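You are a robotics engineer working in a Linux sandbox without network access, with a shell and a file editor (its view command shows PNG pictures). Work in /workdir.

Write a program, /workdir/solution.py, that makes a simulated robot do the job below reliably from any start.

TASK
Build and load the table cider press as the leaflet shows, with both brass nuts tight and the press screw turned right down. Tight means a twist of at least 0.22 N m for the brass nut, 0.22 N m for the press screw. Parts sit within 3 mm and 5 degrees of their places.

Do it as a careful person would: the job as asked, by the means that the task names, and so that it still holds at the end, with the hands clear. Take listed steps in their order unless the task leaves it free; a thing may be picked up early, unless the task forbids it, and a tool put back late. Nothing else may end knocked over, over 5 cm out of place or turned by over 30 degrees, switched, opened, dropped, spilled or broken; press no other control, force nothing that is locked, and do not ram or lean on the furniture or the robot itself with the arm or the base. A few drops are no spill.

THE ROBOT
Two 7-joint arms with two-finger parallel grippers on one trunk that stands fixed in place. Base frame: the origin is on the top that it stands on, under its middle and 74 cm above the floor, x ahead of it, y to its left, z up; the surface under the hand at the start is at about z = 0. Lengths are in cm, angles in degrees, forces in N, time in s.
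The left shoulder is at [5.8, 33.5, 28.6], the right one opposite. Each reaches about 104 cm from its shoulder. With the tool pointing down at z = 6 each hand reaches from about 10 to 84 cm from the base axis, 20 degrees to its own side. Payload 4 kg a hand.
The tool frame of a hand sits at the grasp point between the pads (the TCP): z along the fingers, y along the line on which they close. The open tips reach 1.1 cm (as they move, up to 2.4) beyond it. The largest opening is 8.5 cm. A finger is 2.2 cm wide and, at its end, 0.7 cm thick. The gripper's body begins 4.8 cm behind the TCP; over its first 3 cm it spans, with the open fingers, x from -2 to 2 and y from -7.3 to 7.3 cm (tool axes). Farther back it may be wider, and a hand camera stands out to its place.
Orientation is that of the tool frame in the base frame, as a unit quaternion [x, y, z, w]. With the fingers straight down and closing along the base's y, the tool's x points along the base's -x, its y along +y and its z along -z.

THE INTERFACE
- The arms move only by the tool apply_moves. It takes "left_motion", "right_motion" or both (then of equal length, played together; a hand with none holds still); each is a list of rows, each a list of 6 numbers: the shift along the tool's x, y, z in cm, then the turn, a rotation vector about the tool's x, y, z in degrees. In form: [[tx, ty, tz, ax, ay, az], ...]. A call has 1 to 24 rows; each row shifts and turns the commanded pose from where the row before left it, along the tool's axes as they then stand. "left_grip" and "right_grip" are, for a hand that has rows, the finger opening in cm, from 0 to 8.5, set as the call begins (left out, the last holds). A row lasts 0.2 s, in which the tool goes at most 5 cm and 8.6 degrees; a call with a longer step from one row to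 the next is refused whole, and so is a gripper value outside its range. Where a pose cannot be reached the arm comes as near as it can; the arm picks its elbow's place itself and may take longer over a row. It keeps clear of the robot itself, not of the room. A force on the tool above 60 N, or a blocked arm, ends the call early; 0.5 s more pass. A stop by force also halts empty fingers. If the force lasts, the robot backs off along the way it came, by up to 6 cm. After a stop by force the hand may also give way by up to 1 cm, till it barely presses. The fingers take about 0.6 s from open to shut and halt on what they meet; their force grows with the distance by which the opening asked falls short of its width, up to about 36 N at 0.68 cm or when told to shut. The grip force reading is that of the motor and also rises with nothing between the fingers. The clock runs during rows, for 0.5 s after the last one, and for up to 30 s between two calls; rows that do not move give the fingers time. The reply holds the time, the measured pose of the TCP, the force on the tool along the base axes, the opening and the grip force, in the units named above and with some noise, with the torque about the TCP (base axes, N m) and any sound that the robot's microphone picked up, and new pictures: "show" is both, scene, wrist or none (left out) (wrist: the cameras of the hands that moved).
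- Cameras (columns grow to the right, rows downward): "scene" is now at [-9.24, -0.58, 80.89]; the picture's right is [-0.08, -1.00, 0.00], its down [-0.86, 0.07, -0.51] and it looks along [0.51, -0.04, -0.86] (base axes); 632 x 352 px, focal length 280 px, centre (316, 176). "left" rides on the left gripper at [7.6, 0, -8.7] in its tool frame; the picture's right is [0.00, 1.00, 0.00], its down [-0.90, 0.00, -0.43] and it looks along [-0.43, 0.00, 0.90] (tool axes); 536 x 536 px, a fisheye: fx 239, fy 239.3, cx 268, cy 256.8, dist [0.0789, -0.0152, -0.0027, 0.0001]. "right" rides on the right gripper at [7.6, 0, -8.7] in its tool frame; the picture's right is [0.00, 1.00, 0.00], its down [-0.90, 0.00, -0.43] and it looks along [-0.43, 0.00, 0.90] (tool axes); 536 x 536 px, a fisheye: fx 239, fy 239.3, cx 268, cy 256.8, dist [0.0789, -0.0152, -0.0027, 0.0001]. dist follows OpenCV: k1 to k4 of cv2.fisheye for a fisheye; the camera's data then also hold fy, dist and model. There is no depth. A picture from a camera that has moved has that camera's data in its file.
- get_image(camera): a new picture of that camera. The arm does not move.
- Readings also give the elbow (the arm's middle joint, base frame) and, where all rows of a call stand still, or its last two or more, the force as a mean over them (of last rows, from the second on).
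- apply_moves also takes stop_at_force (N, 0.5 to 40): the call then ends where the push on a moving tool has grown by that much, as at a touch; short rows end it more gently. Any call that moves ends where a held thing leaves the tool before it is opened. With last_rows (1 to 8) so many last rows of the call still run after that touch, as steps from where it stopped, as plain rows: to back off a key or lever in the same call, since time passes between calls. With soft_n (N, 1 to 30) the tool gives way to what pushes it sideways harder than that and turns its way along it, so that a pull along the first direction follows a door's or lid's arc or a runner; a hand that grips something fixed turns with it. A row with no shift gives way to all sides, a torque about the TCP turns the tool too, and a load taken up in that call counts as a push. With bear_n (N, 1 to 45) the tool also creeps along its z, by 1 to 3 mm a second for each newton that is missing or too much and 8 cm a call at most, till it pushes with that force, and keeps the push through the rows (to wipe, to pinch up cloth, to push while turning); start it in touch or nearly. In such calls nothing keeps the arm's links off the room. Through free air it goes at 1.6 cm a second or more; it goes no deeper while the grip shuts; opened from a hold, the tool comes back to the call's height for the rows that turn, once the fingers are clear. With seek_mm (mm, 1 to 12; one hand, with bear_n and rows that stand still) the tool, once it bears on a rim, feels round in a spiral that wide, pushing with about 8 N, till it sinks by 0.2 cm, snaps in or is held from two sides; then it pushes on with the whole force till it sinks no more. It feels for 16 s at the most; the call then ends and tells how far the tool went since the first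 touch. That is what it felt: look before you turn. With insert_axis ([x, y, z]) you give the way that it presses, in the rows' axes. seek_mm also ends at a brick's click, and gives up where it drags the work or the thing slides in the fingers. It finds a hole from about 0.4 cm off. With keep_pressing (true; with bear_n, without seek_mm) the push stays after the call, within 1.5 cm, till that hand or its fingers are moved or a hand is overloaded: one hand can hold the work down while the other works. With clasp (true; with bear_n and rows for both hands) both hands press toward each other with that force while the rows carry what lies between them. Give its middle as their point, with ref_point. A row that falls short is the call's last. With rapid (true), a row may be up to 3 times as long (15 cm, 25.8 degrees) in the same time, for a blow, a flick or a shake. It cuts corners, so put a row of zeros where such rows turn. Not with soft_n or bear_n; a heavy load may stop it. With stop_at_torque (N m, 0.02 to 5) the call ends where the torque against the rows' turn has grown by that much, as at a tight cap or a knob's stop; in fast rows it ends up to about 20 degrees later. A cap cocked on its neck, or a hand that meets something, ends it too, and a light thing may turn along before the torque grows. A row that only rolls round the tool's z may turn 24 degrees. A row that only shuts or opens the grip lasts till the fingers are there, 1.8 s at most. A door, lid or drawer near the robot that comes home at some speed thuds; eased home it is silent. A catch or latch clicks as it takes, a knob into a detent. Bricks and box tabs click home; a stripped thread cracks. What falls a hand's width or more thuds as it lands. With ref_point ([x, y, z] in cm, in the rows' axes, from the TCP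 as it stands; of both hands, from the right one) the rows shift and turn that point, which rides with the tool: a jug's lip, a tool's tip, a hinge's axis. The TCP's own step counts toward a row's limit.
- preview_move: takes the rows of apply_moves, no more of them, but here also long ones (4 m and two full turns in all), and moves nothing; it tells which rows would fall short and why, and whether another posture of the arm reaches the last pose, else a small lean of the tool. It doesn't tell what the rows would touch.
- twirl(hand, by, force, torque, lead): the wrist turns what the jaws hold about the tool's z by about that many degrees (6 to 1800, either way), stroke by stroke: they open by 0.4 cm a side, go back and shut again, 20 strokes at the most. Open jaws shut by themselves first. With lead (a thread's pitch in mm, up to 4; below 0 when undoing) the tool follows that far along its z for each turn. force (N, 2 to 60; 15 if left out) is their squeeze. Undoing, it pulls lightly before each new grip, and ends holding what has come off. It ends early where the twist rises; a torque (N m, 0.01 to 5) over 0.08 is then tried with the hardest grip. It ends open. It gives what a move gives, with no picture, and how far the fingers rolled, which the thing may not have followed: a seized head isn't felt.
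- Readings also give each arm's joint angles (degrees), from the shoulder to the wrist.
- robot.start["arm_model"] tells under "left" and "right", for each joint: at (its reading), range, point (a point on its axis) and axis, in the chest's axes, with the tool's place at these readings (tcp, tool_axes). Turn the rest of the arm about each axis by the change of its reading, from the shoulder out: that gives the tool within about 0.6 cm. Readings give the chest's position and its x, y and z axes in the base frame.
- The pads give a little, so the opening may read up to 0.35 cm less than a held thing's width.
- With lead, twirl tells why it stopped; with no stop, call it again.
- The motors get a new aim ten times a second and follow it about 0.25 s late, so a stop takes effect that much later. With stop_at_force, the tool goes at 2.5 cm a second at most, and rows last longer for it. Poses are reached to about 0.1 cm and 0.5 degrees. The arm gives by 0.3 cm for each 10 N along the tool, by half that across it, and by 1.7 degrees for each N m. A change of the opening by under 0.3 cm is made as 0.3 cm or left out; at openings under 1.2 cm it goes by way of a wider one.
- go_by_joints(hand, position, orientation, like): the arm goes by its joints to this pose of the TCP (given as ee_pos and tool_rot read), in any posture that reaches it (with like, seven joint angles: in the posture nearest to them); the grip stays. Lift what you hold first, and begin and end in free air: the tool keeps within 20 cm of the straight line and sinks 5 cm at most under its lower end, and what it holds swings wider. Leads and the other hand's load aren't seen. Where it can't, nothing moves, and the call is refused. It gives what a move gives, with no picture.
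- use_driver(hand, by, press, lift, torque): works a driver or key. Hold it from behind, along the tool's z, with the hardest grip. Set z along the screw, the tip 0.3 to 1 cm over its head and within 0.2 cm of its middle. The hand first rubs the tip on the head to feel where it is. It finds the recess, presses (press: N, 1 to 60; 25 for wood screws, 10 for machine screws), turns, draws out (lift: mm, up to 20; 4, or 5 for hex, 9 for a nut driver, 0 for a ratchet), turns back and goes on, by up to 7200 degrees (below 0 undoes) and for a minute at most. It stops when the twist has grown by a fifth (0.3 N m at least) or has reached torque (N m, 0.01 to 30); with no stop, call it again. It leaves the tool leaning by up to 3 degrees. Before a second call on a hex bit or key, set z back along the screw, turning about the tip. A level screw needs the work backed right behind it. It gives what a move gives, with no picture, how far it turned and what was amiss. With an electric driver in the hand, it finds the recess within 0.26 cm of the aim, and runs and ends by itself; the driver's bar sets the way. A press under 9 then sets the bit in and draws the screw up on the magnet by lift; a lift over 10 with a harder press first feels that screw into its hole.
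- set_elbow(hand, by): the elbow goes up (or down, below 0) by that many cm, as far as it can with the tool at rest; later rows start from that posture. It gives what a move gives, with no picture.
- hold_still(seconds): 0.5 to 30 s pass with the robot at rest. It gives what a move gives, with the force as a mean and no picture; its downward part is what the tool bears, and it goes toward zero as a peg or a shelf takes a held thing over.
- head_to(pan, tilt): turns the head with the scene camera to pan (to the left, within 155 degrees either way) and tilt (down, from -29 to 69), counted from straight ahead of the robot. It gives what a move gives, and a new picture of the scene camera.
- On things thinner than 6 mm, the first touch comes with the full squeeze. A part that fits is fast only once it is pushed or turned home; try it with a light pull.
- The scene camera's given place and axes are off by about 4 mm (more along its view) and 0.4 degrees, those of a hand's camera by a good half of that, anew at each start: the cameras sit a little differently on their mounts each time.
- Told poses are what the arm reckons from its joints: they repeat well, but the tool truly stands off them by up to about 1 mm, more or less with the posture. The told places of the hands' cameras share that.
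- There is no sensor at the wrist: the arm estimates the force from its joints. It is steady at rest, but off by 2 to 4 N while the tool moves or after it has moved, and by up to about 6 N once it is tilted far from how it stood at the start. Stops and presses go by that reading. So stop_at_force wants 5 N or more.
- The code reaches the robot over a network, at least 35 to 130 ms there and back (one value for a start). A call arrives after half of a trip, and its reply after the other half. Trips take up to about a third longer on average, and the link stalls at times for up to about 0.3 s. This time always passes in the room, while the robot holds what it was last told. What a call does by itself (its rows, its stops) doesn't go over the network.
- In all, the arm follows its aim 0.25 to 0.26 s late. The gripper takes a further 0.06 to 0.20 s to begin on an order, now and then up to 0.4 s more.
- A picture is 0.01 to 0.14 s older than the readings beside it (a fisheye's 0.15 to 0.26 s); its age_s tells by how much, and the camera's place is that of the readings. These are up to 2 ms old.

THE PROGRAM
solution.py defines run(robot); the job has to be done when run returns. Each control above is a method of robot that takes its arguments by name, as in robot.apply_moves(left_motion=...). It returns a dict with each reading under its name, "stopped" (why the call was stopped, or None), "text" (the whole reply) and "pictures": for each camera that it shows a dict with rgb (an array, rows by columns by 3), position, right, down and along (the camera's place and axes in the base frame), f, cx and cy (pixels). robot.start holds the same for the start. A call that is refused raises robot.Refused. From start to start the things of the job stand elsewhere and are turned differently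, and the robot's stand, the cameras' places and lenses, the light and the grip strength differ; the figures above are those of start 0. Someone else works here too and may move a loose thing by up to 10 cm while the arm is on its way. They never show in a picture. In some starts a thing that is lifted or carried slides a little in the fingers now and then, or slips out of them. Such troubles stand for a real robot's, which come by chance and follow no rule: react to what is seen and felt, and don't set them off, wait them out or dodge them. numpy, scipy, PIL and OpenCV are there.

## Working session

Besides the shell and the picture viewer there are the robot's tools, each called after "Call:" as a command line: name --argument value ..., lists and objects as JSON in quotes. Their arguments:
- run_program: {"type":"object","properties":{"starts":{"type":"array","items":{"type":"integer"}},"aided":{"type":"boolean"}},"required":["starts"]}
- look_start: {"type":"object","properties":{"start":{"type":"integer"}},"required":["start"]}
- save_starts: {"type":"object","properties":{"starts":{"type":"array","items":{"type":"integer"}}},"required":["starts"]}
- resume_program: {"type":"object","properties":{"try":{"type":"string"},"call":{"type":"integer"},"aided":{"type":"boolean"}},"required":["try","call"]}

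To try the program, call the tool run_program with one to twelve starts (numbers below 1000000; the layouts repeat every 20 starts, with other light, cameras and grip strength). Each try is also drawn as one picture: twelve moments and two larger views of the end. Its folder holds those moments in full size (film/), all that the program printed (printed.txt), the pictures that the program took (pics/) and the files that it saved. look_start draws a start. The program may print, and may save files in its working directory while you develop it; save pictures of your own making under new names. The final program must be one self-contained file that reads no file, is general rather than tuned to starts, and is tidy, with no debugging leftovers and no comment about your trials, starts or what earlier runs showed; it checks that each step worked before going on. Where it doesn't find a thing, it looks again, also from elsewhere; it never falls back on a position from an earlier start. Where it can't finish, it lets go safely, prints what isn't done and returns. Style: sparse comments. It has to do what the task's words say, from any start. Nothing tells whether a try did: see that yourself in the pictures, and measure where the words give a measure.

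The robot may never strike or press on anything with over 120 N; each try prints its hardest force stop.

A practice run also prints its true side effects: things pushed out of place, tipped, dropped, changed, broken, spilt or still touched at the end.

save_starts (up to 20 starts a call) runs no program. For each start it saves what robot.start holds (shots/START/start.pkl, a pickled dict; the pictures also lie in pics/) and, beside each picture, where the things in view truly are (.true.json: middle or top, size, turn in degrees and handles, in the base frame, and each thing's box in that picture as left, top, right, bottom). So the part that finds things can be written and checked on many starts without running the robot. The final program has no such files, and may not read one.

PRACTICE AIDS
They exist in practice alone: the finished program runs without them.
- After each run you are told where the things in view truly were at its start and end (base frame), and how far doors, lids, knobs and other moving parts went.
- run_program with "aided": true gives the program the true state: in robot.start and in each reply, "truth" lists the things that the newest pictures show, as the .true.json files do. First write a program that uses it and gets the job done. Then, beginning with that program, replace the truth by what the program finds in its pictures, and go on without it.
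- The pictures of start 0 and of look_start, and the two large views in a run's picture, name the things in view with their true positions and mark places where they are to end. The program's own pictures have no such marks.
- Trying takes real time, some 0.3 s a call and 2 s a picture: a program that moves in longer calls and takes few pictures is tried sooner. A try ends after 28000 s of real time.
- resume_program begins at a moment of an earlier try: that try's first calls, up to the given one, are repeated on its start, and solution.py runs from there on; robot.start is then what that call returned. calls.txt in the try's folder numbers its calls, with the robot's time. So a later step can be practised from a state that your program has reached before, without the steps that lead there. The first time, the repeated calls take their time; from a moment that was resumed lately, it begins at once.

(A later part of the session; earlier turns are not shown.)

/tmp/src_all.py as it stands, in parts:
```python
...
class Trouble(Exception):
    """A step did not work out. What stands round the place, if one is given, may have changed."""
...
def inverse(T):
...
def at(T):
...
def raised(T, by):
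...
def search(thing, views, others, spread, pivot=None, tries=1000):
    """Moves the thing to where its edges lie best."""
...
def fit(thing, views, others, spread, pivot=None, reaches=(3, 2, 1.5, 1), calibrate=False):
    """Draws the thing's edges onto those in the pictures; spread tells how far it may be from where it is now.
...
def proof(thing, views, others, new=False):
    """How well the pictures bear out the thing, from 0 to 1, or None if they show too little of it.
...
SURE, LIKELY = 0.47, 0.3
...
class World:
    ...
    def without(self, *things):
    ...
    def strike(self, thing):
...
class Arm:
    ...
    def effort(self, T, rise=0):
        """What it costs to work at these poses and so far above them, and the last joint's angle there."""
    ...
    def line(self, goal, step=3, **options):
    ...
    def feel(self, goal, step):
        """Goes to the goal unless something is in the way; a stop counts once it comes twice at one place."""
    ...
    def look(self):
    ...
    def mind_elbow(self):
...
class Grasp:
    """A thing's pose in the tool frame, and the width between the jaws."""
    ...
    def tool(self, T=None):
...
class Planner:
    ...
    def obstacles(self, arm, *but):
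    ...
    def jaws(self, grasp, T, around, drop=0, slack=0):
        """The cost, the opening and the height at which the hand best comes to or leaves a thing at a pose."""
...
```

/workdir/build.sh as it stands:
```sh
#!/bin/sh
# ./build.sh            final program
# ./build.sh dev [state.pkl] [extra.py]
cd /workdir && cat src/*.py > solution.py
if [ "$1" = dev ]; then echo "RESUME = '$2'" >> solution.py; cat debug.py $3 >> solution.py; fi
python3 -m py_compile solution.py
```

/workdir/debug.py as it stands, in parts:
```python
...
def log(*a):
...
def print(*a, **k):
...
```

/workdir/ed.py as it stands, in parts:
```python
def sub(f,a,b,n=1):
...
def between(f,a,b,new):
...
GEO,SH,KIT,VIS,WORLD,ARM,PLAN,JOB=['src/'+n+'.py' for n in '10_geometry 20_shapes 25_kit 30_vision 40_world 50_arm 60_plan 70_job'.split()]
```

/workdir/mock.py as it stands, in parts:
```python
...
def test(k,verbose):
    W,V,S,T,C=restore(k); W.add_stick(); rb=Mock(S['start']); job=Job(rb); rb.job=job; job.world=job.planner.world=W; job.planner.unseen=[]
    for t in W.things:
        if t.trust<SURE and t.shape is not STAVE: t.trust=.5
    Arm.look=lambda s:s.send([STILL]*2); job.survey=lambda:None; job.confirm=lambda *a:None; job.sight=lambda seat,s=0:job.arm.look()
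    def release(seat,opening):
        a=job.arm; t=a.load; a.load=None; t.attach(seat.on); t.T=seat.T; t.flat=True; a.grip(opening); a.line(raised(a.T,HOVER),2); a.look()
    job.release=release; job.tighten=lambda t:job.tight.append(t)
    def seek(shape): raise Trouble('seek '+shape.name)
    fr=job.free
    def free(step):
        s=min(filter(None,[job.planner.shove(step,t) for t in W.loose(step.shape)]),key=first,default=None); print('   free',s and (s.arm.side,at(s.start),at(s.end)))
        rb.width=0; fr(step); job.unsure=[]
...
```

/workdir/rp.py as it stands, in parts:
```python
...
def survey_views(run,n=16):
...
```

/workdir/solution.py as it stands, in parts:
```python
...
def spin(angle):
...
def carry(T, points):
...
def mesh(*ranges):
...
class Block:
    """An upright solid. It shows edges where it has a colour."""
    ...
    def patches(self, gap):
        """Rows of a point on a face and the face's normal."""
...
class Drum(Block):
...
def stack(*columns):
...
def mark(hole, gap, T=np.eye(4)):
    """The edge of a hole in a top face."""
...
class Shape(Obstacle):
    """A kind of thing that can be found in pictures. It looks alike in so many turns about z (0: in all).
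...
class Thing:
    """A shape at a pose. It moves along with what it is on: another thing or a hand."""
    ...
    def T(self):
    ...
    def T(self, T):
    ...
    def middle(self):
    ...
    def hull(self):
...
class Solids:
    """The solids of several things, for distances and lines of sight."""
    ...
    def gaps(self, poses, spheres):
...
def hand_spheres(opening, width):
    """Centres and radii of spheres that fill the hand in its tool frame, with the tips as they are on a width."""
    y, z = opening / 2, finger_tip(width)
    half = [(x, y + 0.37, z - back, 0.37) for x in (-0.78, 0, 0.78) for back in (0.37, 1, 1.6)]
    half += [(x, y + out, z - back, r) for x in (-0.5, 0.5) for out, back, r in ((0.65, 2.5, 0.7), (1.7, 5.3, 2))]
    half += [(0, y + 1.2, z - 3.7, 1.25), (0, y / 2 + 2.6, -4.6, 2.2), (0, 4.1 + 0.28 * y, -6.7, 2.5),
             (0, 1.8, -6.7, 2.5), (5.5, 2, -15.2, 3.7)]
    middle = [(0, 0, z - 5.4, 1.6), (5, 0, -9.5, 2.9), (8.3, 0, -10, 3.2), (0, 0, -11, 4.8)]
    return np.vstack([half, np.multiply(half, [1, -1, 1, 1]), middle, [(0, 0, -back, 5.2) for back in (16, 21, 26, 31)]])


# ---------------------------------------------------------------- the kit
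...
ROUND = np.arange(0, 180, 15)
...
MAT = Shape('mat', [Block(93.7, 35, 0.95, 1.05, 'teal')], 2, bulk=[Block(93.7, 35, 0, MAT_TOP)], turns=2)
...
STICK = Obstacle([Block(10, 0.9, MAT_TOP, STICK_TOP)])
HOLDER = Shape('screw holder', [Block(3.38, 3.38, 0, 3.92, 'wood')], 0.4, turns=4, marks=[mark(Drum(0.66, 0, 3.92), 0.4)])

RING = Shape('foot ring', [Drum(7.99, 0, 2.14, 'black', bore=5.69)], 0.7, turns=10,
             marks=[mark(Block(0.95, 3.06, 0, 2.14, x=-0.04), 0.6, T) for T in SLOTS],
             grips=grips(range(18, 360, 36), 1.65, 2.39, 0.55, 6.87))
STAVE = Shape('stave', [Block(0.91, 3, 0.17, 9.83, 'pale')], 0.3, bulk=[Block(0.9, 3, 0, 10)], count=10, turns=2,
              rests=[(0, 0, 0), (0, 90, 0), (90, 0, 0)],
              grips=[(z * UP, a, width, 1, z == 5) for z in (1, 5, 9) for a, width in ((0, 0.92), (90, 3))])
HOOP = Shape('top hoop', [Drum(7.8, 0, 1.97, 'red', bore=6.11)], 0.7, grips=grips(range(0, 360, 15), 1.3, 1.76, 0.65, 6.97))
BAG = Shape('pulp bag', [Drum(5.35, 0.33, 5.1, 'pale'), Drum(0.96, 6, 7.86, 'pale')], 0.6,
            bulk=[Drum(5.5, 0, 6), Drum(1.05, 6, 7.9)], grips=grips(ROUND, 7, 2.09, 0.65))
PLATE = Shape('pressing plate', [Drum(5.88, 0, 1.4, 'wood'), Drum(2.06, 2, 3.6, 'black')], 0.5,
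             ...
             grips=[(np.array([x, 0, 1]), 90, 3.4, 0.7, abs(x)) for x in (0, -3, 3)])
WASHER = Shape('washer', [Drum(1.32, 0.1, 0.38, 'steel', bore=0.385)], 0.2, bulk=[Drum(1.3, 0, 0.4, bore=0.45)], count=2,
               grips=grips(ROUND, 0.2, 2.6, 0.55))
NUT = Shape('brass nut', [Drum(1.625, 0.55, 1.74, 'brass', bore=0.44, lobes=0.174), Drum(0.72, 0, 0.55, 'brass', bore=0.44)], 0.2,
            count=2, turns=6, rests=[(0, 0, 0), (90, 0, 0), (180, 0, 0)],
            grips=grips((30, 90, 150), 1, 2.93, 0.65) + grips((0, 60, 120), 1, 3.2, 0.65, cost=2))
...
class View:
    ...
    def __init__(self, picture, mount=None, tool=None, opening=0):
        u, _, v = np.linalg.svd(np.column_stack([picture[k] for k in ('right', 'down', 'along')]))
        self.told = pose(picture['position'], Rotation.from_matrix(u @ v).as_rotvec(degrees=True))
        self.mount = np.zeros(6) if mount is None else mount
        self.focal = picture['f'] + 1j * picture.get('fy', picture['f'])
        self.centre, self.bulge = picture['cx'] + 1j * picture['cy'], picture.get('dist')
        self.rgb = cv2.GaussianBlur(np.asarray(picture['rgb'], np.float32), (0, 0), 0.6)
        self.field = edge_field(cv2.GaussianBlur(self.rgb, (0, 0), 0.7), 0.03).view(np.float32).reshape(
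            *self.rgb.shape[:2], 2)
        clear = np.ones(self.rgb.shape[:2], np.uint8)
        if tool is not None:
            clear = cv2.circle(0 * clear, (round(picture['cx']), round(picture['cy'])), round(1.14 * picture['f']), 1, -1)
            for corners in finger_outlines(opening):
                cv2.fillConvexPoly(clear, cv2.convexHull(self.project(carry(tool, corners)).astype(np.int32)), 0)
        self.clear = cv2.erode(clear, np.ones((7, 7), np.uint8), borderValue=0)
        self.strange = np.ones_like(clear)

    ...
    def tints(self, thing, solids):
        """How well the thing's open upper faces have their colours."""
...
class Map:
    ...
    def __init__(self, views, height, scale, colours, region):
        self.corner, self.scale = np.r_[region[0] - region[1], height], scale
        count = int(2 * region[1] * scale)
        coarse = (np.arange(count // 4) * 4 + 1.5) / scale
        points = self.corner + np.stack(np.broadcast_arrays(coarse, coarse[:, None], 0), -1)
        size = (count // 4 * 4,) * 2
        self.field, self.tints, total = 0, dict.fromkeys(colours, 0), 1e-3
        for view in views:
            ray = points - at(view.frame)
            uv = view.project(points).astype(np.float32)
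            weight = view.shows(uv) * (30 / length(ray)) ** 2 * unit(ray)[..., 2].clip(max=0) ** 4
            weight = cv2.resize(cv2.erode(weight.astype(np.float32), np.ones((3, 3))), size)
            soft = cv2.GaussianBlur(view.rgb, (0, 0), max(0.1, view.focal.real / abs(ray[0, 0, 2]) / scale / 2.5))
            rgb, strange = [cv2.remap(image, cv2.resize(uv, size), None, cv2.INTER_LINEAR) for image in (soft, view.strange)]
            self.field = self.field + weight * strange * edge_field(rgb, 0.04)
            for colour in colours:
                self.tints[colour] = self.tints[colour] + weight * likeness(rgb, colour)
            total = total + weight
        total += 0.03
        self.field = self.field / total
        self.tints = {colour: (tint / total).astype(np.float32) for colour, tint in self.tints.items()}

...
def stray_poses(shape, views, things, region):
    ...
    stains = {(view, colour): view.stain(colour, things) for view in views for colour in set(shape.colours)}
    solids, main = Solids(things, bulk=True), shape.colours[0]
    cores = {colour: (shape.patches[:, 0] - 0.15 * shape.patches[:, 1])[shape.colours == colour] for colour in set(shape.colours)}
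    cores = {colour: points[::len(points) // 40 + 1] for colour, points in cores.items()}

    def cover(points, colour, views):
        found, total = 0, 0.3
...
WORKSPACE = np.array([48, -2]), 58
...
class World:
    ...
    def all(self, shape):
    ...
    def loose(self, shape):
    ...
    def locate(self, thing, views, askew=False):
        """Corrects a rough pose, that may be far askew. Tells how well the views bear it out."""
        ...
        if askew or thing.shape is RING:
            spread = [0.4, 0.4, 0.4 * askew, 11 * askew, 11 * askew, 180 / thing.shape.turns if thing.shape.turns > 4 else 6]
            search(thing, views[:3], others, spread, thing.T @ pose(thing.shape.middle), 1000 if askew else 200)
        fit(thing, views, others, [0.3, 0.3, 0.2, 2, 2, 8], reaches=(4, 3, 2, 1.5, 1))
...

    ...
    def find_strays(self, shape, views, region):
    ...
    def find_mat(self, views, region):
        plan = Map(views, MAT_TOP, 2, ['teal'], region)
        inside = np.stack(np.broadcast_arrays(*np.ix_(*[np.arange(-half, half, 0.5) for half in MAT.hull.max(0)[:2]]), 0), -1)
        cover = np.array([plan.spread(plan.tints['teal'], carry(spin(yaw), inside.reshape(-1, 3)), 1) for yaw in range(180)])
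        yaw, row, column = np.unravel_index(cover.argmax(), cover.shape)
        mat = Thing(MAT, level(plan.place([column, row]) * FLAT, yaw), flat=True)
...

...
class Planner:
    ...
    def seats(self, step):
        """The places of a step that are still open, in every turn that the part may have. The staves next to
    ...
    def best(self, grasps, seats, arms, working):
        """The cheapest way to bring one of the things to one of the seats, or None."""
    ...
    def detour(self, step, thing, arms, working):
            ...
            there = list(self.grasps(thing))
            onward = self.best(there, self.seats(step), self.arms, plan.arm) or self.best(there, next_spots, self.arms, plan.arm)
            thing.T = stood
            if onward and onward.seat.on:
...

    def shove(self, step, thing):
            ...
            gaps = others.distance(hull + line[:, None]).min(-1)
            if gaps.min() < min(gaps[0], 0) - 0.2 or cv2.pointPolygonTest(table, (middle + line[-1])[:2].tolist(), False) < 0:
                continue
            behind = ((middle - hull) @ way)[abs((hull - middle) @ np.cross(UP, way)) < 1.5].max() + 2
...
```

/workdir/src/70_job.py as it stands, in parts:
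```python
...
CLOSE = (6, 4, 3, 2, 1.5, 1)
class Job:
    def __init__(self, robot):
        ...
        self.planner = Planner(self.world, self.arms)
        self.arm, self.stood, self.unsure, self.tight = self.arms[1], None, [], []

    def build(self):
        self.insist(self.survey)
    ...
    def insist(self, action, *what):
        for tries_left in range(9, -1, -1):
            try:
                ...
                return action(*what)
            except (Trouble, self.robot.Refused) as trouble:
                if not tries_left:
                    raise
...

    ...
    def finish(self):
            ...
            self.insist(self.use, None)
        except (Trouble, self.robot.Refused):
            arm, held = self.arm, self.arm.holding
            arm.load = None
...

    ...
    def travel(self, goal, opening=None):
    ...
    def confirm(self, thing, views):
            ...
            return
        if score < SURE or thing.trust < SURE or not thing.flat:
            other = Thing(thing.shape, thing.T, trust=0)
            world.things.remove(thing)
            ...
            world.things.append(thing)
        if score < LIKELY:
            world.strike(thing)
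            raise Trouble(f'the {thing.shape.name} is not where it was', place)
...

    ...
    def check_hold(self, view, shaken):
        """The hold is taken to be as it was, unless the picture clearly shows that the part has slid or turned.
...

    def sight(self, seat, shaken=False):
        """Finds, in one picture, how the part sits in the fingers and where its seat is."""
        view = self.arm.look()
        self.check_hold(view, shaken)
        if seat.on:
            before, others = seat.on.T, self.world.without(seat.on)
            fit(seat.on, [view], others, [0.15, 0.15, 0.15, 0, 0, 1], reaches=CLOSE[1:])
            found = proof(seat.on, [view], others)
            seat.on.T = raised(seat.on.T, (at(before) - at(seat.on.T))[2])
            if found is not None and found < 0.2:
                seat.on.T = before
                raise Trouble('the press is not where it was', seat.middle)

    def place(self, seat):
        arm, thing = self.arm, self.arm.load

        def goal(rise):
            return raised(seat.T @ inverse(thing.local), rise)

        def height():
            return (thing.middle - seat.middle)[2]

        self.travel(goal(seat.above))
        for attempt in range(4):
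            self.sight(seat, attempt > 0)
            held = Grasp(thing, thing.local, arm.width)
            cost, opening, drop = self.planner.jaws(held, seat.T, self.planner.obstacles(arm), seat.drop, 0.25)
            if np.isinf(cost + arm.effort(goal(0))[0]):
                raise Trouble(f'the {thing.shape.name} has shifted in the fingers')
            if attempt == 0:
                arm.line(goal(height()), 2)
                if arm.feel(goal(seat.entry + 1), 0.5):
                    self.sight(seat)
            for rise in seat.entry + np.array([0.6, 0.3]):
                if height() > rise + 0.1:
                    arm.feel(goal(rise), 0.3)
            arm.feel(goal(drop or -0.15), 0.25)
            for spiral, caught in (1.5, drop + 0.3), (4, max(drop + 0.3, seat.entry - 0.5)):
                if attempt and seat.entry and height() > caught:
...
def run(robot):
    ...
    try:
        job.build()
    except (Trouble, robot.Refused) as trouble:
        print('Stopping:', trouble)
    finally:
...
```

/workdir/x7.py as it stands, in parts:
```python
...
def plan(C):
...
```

```bash
cd /workdir && cat > q3.py <<'E'
import glob,re,numpy as np,collections
S=collections.defaultdict(list)
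for f in sorted(glob.glob('runs/020_*/log.txt')+glob.glob('runs/01[67]_*/log.txt')):
    kind=None
    for l in open(f):
        if 'BRING' in l: kind=l.split('BRING ')[1].strip()
        if ' confirm ' in l:
            sc=[(n,float(s)) for n,s in re.findall(r"\('(.{4,5})', ([\d.]+)\)",l)]
            m=re.search(r'err \[(.*?)\]',l); 
            if not sc or not m: continue
            e=np.linalg.norm(np.array(m.group(1).split(),float)[:2]); S[kind].append((sc[0][1],e,f[5:16],l.split()[0]))
for k,v in S.items():
    good=np.array([s for s,e,*_ in v if e<.6]); print(k,len(good),np.percentile(good,[0,1,5,50]).round(2),'BAD',[(s,round(float(e),1),f,n) for s,e,f,n in v if e>=.6])
E
python3 q3.py; grep -H "PRINT" runs/020_*/log.txt | cut -c6-190
```

```text
foot ring 50 [0.8  0.8  0.81 0.86] BAD []
stave 566 [0.37 0.46 0.62 0.81] BAD [(0.18, 21.1, '020_start74', '[273')]
top hoop 52 [0.7  0.72 0.77 0.87] BAD []
pulp bag 47 [0.62 0.62 0.63 0.74] BAD [(0.4, 9.1, '020_start80', '[286')]
pressing plate 49 [0.69 0.69 0.7  0.83] BAD [(0.48, 8.7, '020_start87', '[380')]
beam 46 [0.65 0.67 0.71 0.81] BAD []
washer 50 [0.72 0.72 0.73 0.9 ] BAD [(0.95, 6.0, '016_start57', '[390'), (0.83, 6.0, '016_start57', '[392'), (0.96, 6.0, '016_start60', '[344'), (0.81, 6.0, '016_start60', '[346'), (0.97, 32.9, '016_start61', '[407'), (0.84, 32.9, '016_start61', '[409'), (0.76, 6.0, '016_start62', '[392'), (0.66, 6.0, '016_start62', '[394'), (0.95, 6.1, '016_start63', '[360'), (0.8, 6.1, '016_start63', '[362'), (0.95, 6.1, '016_start64', '[370'), (0.81, 6.1, '016_start64', '[372'), (0.96, 6.0, '016_start66', '[348'), (0.85, 6.1, '016_start66', '[350'), (0.96, 5.9, '016_start67', '[699'), (0.83, 5.9, '016_start67', '[701'), (0.94, 6.0, '016_start68', '[364'), (0.77, 6.0, '016_start68', '[366'),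 (0.94, 6.1, '020_start71', '[336'), (0.78, 6.1, '020_start71', '[338'), (0.93, 6.0, '020_start72', '[347'), (0.85, 6.1, '020_start72', '[349'), (0.94, 6.1, '020_start73', '[355'), (0.78, 6.1, '020_start73', '[357'), (0.95, 6.1, '020_start74', '[461'), (0.86, 6.0, '020_start74', '[463'), (0.97, 6.1, '020_start75', '[347'), (0.85, 6.1, '020_start75', '[349'), (0.97, 5.9, '020_start78', '[413'), (0.85, 6.0, '020_start78', '[415'), (0.97, 33.0, '020_start79', '[438'), (0.84, 33.0, '020_start79', '[440'), (0.72, 5.9, '020_start80', '[360'), (0.77, 5.9, '020_start80', '[362'), (0.96, 6.0, '020_start84', '[417'), (0.86, 6.0, '020_start84', '[419'), (0.95, 6.0, '020_start86', '[339'), (0.82, 6.0, '020_start86', '[341'), (0.95, 6.1, '020_start87', '[433'), (0.78, 6.1, '020_start87', '[436'), (0.95, 6.1, '020_start89', '[397'), (0.84, 6.1, '020_start89', '[399')]
brass nut 5 [0.87 0.87 0.87 0.93] BAD []
020_start73/log.txt:[468 1303] PRINT Trying again: the press screw is not where it was [('screw', 0.27), ('screw', 0.28)]
020_start74/log.txt:[261 488] PRINT Trying again: the stave slipped out [('stave', 0.72)]
020_start74/log.txt:[275 525] PRINT Trying again: the stave is not where it was [('stave', 0.21), ('stave', 0.25)]
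020_start74/log.txt:[287 566] PRINT Trying again: the stave is not where it was [('stave', 0.27), ('stave', 0.15)]
020_start74/log.txt:[305 621] PRINT Trying again: the jaws miss the stave [('stave', 0.64), ('stave', 0.72)]
020_start74/log.txt:[324 663] PRINT Trying again: the stave has shifted in the fingers [('stave', 0.13), ('stave', 0.17), ('stave', 0.16), ('stave', 0.11), ('stave', 0.85), ('stave', 0.
020_start78/log.txt:[136 286] PRINT Trying again: a press screw has moved [('stave', 0.81), ('stave', 0.84), ('stave', 0.74), ('screw', 0.06)]
020_start78/log.txt:[261 526] PRINT Trying again: the fingers do not get down to the stave [('stave', 0.87), ('stave', 0.82), ('stave', 0.63)]
020_start78/log.txt:[550 1460] PRINT Trying again: the press screw is not in its place [('screw', 0.24), ('screw', 0.61), ('screw', 0.7)]
020_start79/log.txt:[126 276] PRINT Trying again: a press screw has moved [('stave', 0.69), ('stave', 0.8), ('stave', 0.71), ('stave', 0.84), ('stave', 0.5), ('screw', 0.1)]
020_start79/log.txt:[286 579] PRINT Trying again: the stave slipped out [('stave', 0.78)]
020_start80/log.txt:[290 548] PRINT Trying again: the jaws miss the pulp bag [('p bag', 0.4), ('p bag', 0.39), ('p bag', 0.42)]
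020_start80/log.txt:[425 784] PRINT Trying again: the brass nut slipped out [('s nut', 0.84), ('screw', 0.46)]
020_start84/log.txt:[49 130] PRINT Trying again: the jaws miss the foot ring [(' ring', 0.85)]
020_start84/log.txt:[197 421] PRINT Trying again: the stave slipped out [('stave', 0.85)]
020_start84/log.txt:[477 952] PRINT Trying again: no room for the fingers at the brass nut [('s nut', 0.4), ('s nut', 0.68), ('s nut', 0.4), ('screw', 0.49)]
020_start86/log.txt:[437 833] PRINT Trying again: a brass nut is not to be found [('s nut', 0.29), ('s nut', 0.09), ('s nut', 0.12), ('s nut', 0.22), ('s nut', 0.07), ('s nut', 0.29)]
020_start86/log.txt:[480 951] PRINT Trying again: no room for the fingers at the brass nut [('s nut', 0.37), ('s nut', 0.51)]
020_start86/log.txt:[572 1530] PRINT Trying again: the press screw is not in its place [('screw', 0.11), ('screw', 0.27), ('screw', 0.52)]
020_start87/log.txt:[251 508] PRINT Trying again: the stave slipped out [('stave', 0.63)]
020_start87/log.txt:[368 735] PRINT Trying again: the pressing plate slipped out [('plate', 0.83), ('plate', 0.85)]
020_start87/log.txt:[384 764] PRINT Trying again: the jaws miss the pressing plate [('plate', 0.48), ('plate', 0.48)]
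020_start87/log.txt:[496 963] PRINT Trying again: the fingers do not get down to the brass nut [('s nut', 0.89)]
020_start89/log.txt:[253 536] PRINT Trying again: no way to take the stave where it was [('stave', 0.71)]
020_start89/log.txt:[267 581] PRINT Trying again: no way to take the stave where it was [('stave', 0.09), ('stave', 0.08), ('stave', 0.07), ('stave', 0.06), ('stave', 0.67), ('stave', 0
```

```bash
cd /workdir && cat > q4.py <<'E'
from ed import *
sub(JOB,"""        self.arm, self.stood, self.unsure, self.tight = self.arms[1], None, [], []
""","""        self.arm, self.stood, self.unsure, self.tight = self.arms[1], None, [], []
        self.faults = Trouble, robot.Refused, ValueError, IndexError
""")
sub(JOB,"for tries_left in range(9, -1, -1):","for tries_left in reversed(range(15)):")
sub(JOB,"""            except (Trouble, self.robot.Refused) as trouble:
                if not tries_left""","""            except self.faults as trouble:
                if not tries_left""")
sub(JOB,"        except (Trouble, self.robot.Refused):\n","        except self.faults:\n")
sub(JOB,"    except (Trouble, robot.Refused) as trouble:\n","    except job.faults as trouble:\n")
sub(JOB,"""        if score < SURE or thing.trust < SURE or not thing.flat:
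""","""        needed = max(LIKELY, 0.63 * min(thing.trust, 0.85) * (thing.shape.size > 6))
        if score < max(SURE, needed) or thing.trust < SURE or not thing.flat:
""")
sub(JOB,"""        if score < LIKELY:
            world.strike(thing)""","""        if score < needed:
            world.strike(thing)""")
between(JOB,"    def sight(self, seat, shaken=False):","            for rise in seat.entry",'''    def sight(self, seat, shaken=False):
        """Finds, in one picture, how the part sits in the fingers and where its seat is.
        Tells how wide and how far above the seat the fingers are to let go."""
        arm, thing = self.arm, self.arm.load
        arm.mind_elbow()
        view = arm.look()
        self.check_hold(view, shaken)
        if seat.on:
            before, others = seat.on.T, self.world.without(seat.on)
            fit(seat.on, [view], others, [0.15, 0.15, 0.15, 0, 0, 1], reaches=CLOSE[1:])
            found = proof(seat.on, [view], others)
            seat.on.T = raised(seat.on.T, (at(before) - at(seat.on.T))[2])
            if found is not None and found < 0.2:
                seat.on.T = before
                raise Trouble('the press is not where it was', seat.middle)
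        held = Grasp(thing, thing.local, arm.width)
        cost, opening, drop = self.planner.jaws(held, seat.T, self.planner.obstacles(arm), seat.drop, 0.25)
        if np.isinf(cost + arm.effort(held.tool(seat.T))[0]):
            raise Trouble(f'the {thing.shape.name} has shifted in the fingers')
        return opening, drop

    def place(self, seat):
        arm, thing = self.arm, self.arm.load

        def goal(rise):
            return raised(seat.T @ inverse(thing.local), rise)

        def height():
            return (thing.middle - seat.middle)[2]

        self.travel(goal(seat.above))
        for attempt in range(4):
            opening, drop = self.sight(seat, attempt > 0)
            if attempt == 0:
                arm.line(goal(height()), 2)
                if arm.feel(goal(seat.entry + 1), 0.5):
                    opening, drop = self.sight(seat)
''')
E
cat ed.py; python3 q4.py; diff old/src020/70_job.py src/70_job.py
```

```text
def sub(f,a,b,n=1):
    f='/workdir/'+f; s=open(f).read(); assert a in s,(f,a); open(f,'w').write(s.replace(a,b) if n==0 else s.replace(a,b,n))
def between(f,a,b,new):
    f='/workdir/'+f; s=open(f).read(); i=s.index(a); j=s.index(b,i); open(f,'w').write(s[:i]+new+s[j:])
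GEO,SH,KIT,VIS,WORLD,ARM,PLAN,JOB=['src/'+n+'.py' for n in '10_geometry 20_shapes 25_kit 30_vision 40_world 50_arm 60_plan 70_job'.split()]
13a14
>         self.faults = Trouble, robot.Refused, ValueError, IndexError
24c25
<         for tries_left in range(9, -1, -1):
---
>         for tries_left in reversed(range(15)):
28c29
<             except (Trouble, self.robot.Refused) as trouble:
---
>             except self.faults as trouble:
58c59
<         except (Trouble, self.robot.Refused):
---
>         except self.faults:
159c160,161
<         if score < SURE or thing.trust < SURE or not thing.flat:
---
>         needed = max(LIKELY, 0.63 * min(thing.trust, 0.85) * (thing.shape.size > 6))
>         if score < max(SURE, needed) or thing.trust < SURE or not thing.flat:
165c167
<         if score < LIKELY:
---
>         if score < needed:
280,281c282,286
<         """Finds, in one picture, how the part sits in the fingers and where its seat is."""
<         view = self.arm.look()
---
>         """Finds, in one picture, how the part sits in the fingers and where its seat is.
>         Tells how wide and how far above the seat the fingers are to let go."""
>         arm, thing = self.arm, self.arm.load
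>         arm.mind_elbow()
>         view = arm.look()
290a296,300
>         held = Grasp(thing, thing.local, arm.width)
>         cost, opening, drop = self.planner.jaws(held, seat.T, self.planner.obstacles(arm), seat.drop, 0.25)
>         if np.isinf(cost + arm.effort(held.tool(seat.T))[0]):
>             raise Trouble(f'the {thing.shape.name} has shifted in the fingers')
>         return opening, drop
303,307c313
<             self.sight(seat, attempt > 0)
<             held = Grasp(thing, thing.local, arm.width)
<             cost, opening, drop = self.planner.jaws(held, seat.T, self.planner.obstacles(arm), seat.drop, 0.25)
<             if np.isinf(cost + arm.effort(goal(0))[0]):
<                 raise Trouble(f'the {thing.shape.name} has shifted in the fingers')
---
>             opening, drop = self.sight(seat, attempt > 0)
311c317
<                     self.sight(seat)
---
>                     opening, drop = self.sight(seat)
398c404
<     except (Trouble, robot.Refused) as trouble:
---
>     except job.faults as trouble:
```

```bash
cd /workdir && sed -i 's/job.sight=lambda seat,s=0:job.arm.look()/job.check_hold=lambda *a:None; dev.fit=lambda *a,**k:None; dev.proof=lambda *a,**k:1/' mock.py && export OMP_NUM_THREADS=1 && (python3 mock.py 20 21 22 23 q > /tmp/m1.txt 2>&1 & python3 mock.py 24 29 27 31 q > /tmp/m2.txt 2>&1; wait); cat /tmp/m1.txt /tmp/m2.txt | cut -c1-200; ./build.sh; awk 'length>125' solution.py | wc -l; awk '{ if (length>120) print FILENAME": "FNR": "length }' solution.py; python3 -m pyflakes solution.py 2>/dev/null
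```

```text
20
   sim 693 cpu 17 calls 392
21
   sim 691 cpu 14 calls 390
22
   sim 699 cpu 16 calls 393
23
   stave r c12.6 w3 tilt 12>12 SPOT t0.5 [12. 22.  6.]
   sim 714 cpu 18 calls 408
24
   sim 701 cpu 18 calls 393
29
   route gap 0.59 1.16 1.87 [17. 34.  7.] [ 44. -17.  25.]
   free ('right', array([6.5 , 7.18, 2.86]), array([12.86,  0.81,  2.86]))
Trying again: no way to take the stave where it was
   stave l c8.8 w3 tilt 45>49 SPOT t0.2 [15. -3.  1.]
   screw r c15.4 w1 tilt 1>2 SPOT t1.1 [42. 22.  3.]
   sim 793 cpu 46 calls 442
27
   stave r c22.6 w3 tilt 24>24 SPOT t9.8 [ 18. -12.   0.]
   slow route 4.0
   sim 728 cpu 41 calls 411
31
   sim 688 cpu 16 calls 390
5
solution.py: 338: 121
solution.py: 360: 122
solution.py: 368: 124
solution.py: 376: 121
solution.py: 378: 130
solution.py: 460: 122
solution.py: 645: 125
solution.py: 706: 130
solution.py: 823: 125
solution.py: 930: 126
solution.py: 931: 125
solution.py: 1284: 129
solution.py: 1306: 126
```

```bash
cd /workdir && cat > q5.py <<'E'
from ed import *
sub(SH,"""    middle = [(0, 0, z - 5.4, 1.6), (5, 0, -9.5, 2.9), (8.3, 0, -10, 3.2), (0, 0, -11, 4.8)]
    return np.vstack([half, np.multiply(half, [1, -1, 1, 1]), middle, [(0, 0, -back, 5.2) for back in (16, 21, 26, 31)]])
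""","""    middle = [(0, 0, z - 5.4, 1.6), (5, 0, -9.5, 2.9), (8.3, 0, -10, 3.2), (0, 0, -11, 4.8)]
    middle += [(0, 0, -back, 5.2) for back in (16, 21, 26, 31)]
    return np.vstack([half, np.multiply(half, [1, -1, 1, 1]), middle])
""")
sub(KIT,"""HOLDER = Shape('screw holder', [Block(3.38, 3.38, 0, 3.92, 'wood')], 0.4, turns=4, marks=[mark(Drum(0.66, 0, 3.92), 0.4)])
""","""HOLDER = Shape('screw holder', [Block(3.38, 3.38, 0, 3.92, 'wood')], 0.4, turns=4,
               marks=[mark(Drum(0.66, 0, 3.92), 0.4)])
""")
sub(KIT,"""HOOP = Shape('top hoop', [Drum(7.8, 0, 1.97, 'red', bore=6.11)], 0.7, grips=grips(range(0, 360, 15), 1.3, 1.76, 0.65, 6.97))
""","""HOOP = Shape('top hoop', [Drum(7.8, 0, 1.97, 'red', bore=6.11)], 0.7,
             grips=grips(range(0, 360, 15), 1.3, 1.76, 0.65, 6.97))
""")
sub(KIT,"""WASHER = Shape('washer', [Drum(1.32, 0.1, 0.38, 'steel', bore=0.385)], 0.2, bulk=[Drum(1.3, 0, 0.4, bore=0.45)], count=2,
               grips=grips(ROUND, 0.2, 2.6, 0.55))
NUT = Shape('brass nut', [Drum(1.625, 0.55, 1.74, 'brass', bore=0.44, lobes=0.174), Drum(0.72, 0, 0.55, 'brass', bore=0.44)], 0.2,
""","""WASHER = Shape('washer', [Drum(1.32, 0.1, 0.38, 'steel', bore=0.385)], 0.2, count=2,
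               bulk=[Drum(1.3, 0, 0.4, bore=0.45)], grips=grips(ROUND, 0.2, 2.6, 0.55))
NUT = Shape('brass nut', [Drum(1.625, 0.55, 1.74, 'brass', bore=0.44, lobes=0.174),
                          Drum(0.72, 0, 0.55, 'brass', bore=0.44)], 0.2,
""")
sub(VIS,"""            clear = cv2.circle(0 * clear, (round(picture['cx']), round(picture['cy'])), round(1.14 * picture['f']), 1, -1)
""","""            middle = round(picture['cx']), round(picture['cy'])
            clear = cv2.circle(0 * clear, middle, round(1.14 * picture['f']), 1, -1)
""")
sub(VIS,"""            rgb, strange = [cv2.remap(image, cv2.resize(uv, size), None, cv2.INTER_LINEAR) for image in (soft, view.strange)]
""","""            rgb, strange = [cv2.remap(image, cv2.resize(uv, size), None, cv2.INTER_LINEAR)
                            for image in (soft, view.strange)]
""")
sub(VIS,"""    solids, main = Solids(things, bulk=True), shape.colours[0]
    cores = {colour: (shape.patches[:, 0] - 0.15 * shape.patches[:, 1])[shape.colours == colour] for colour in set(shape.colours)}
""","""    solids, main, under = Solids(things, bulk=True), shape.colours[0], shape.patches[:, 0] - 0.15 * shape.patches[:, 1]
    cores = {colour: under[shape.colours == colour] for colour in set(shape.colours)}
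""")
sub(WORLD,"""            spread = [0.4, 0.4, 0.4 * askew, 11 * askew, 11 * askew, 180 / thing.shape.turns if thing.shape.turns > 4 else 6]
""","""            yaw = 180 / thing.shape.turns if thing.shape.turns > 4 else 6
            spread = [0.4, 0.4, 0.4 * askew, 11 * askew, 11 * askew, yaw]
""")
sub(WORLD,"""        inside = np.stack(np.broadcast_arrays(*np.ix_(*[np.arange(-half, half, 0.5) for half in MAT.hull.max(0)[:2]]), 0), -1)
        cover = np.array([plan.spread(plan.tints['teal'], carry(spin(yaw), inside.reshape(-1, 3)), 1) for yaw in range(180)])
""","""        inside = mesh(*[np.arange(-half, half, 0.5) for half in MAT.hull.max(0)[:2]], [0])
        cover = np.array([plan.spread(plan.tints['teal'], carry(spin(yaw), inside), 1) for yaw in range(180)])
""")
sub(PLAN,"""            onward = self.best(there, self.seats(step), self.arms, plan.arm) or self.best(there, next_spots, self.arms, plan.arm)
""","""            onward = (self.best(there, self.seats(step), self.arms, plan.arm)
                      or self.best(there, next_spots, self.arms, plan.arm))
""")
sub(PLAN,"""            if gaps.min() < min(gaps[0], 0) - 0.2 or cv2.pointPolygonTest(table, (middle + line[-1])[:2].tolist(), False) < 0:
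""","""            off_table = cv2.pointPolygonTest(table, (middle + line[-1])[:2].tolist(), False) < 0
            if off_table or gaps.min() < min(gaps[0], 0) - 0.2:
""")
E
python3 q5.py; ./build.sh; awk '{ if (length>120) print FILENAME": "FNR": "length }' solution.py; export OMP_NUM_THREADS=1; cat s6.py | head -30; cat > q6.py <<'E'
from rp import *
job,V=survey_views('020_start75'); W=job.world; m=W.all(MAT)[0].T
W.find_mat(V,WORKSPACE); print(m[:2,3],W.all(MAT)[0].T[:2,3])
s=W.loose(STAVE)[0]; print(s.middle); W.things.remove(s); W.find_strays(STAVE,V,(s.middle[:2],15)); print(W.loose(STAVE)[-1].middle)
r=W.loose(RING)[0]; print(W.locate(Thing(RING,r.T),V,True))
E
python3 q6.py; python3 mock.py 29 q
```

```text
from dev import *
import sys
for k in map(int,sys.argv[1:]):
    W,V,S,T,C=restore(k); t0=time.time()
    W.things=[t for t in W.things if t.shape in (TABLE,MAST,COLUMN,BASE,MAT)]
    W.fence_leaflet(V,WORKSPACE)
    for shape in RING, HOOP, BAG, PLATE, BEAM, RACK, STAVE, HOLDER, NUT, WASHER, SCREW: W.find(shape,V,WORKSPACE)
    bad=[t['name']+str(t['centre']) for t in T if min(length(x.middle-t['centre']) for x in W.things if isinstance(x.shape,Shape))>.5]
    print(k,round(time.time()-t0),'missing',[s.name for s in W.missing(FIXTURES+PARTS)],len(W.all(STAVE)),'BAD' if bad else '',bad,*[f'{t.shape.name} {t.middle.round(1)} {t.trust:.2f} {"" if t.flat else round(float(lean(t.T)))};' for t in W.things if isinstance(t.shape,Shape) and (t.trust<.5 or t.shape is SCREW or (not t.flat and t.shape not in (HOOP,PLATE)))],flush=True)
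    pickle.dump((pickle.load(open(f'/tmp/w{k}.pkl','rb'))[0],[(t.shape.name if isinstance(t.shape,Shape) else t.shape.bulk,t.T,t.flat,t.trust) for t in W.things if t.shape not in (TABLE,MAST,COLUMN,STICK)]),open(f'/tmp/w{k}.pkl','wb'))
[46.34 -4.65] [46.34 -4.64]
[10.75 11.79  6.2 ]
[22.43 12.    6.2 ]
0.3204042580138413
29
   route gap 0.59 1.16 1.87 [17. 34.  7.] [ 44. -17.  25.]
   free ('right', array([6.5 , 7.18, 2.86]), array([12.86,  0.81,  2.86]))
Trying again: no way to take the stave where it was
   stave l c8.8 w3 tilt 45>49 SPOT t0.2 [15. -3.  1.]
   screw r c15.4 w1 tilt 1>2 SPOT t0.6 [42. 22.  3.]
   sim 793 cpu 43 calls 442
```

```bash
cd /workdir && export OMP_NUM_THREADS=1; cp -r src /tmp/srcnew && cp old/src020/30_vision.py old/src020/40_world.py src/ && ./build.sh && python3 q6.py; cp /tmp/srcnew/* src/ && ./build.sh && python3 q6.py; head -12 dev.py; rm -rf old/src021; cp -r src old/src021; tail -12 solution.py
```

```text
[46.34 -4.65] [46.34 -4.64]
[10.75 11.79  6.2 ]
[22.43 12.    6.2 ]
0.3204042580138413
[46.34 -4.65] [46.34 -4.64]
[10.75 11.79  6.2 ]
[22.43 12.    6.2 ]
0.3204042580138413
import glob,pickle,time,os
src=''.join(open(f).read() for f in sorted(glob.glob('/workdir/src/*.py')))
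exec(compile(src,'/tmp/src_all.py','exec')); open('/tmp/src_all.py','w').write(src)
from util import load,save,grid
np.set_printoptions(precision=2,suppress=True,linewidth=200)
def survey(k):
    S=load(glob.glob(f'/workdir/runs/0*_start{k}/survey.pkl')[0]); M={'left':np.zeros(6),'right':np.zeros(6)}
    V=[View(v[1],M[v[0]],v[2],v[3]) for v in S['views']]; T=S['start']['truth']
    w=[t for t in T if t['name']=='washer'][0]['centre']
    return S,V,M,T,np.array([w[0]+17.68,w[1]-41.68,1.2])
def overlay(view,things,k=3,crop=None,mask=False):
    im=view.rgb.copy()
            raise Trouble(f'the {thing.shape.name} is not down and tight')
        self.tight.append(thing)


def run(robot):
    job = Job(robot)
    try:
        job.build()
    except job.faults as trouble:
        print('Stopping:', trouble)
    finally:
        job.finish()
```

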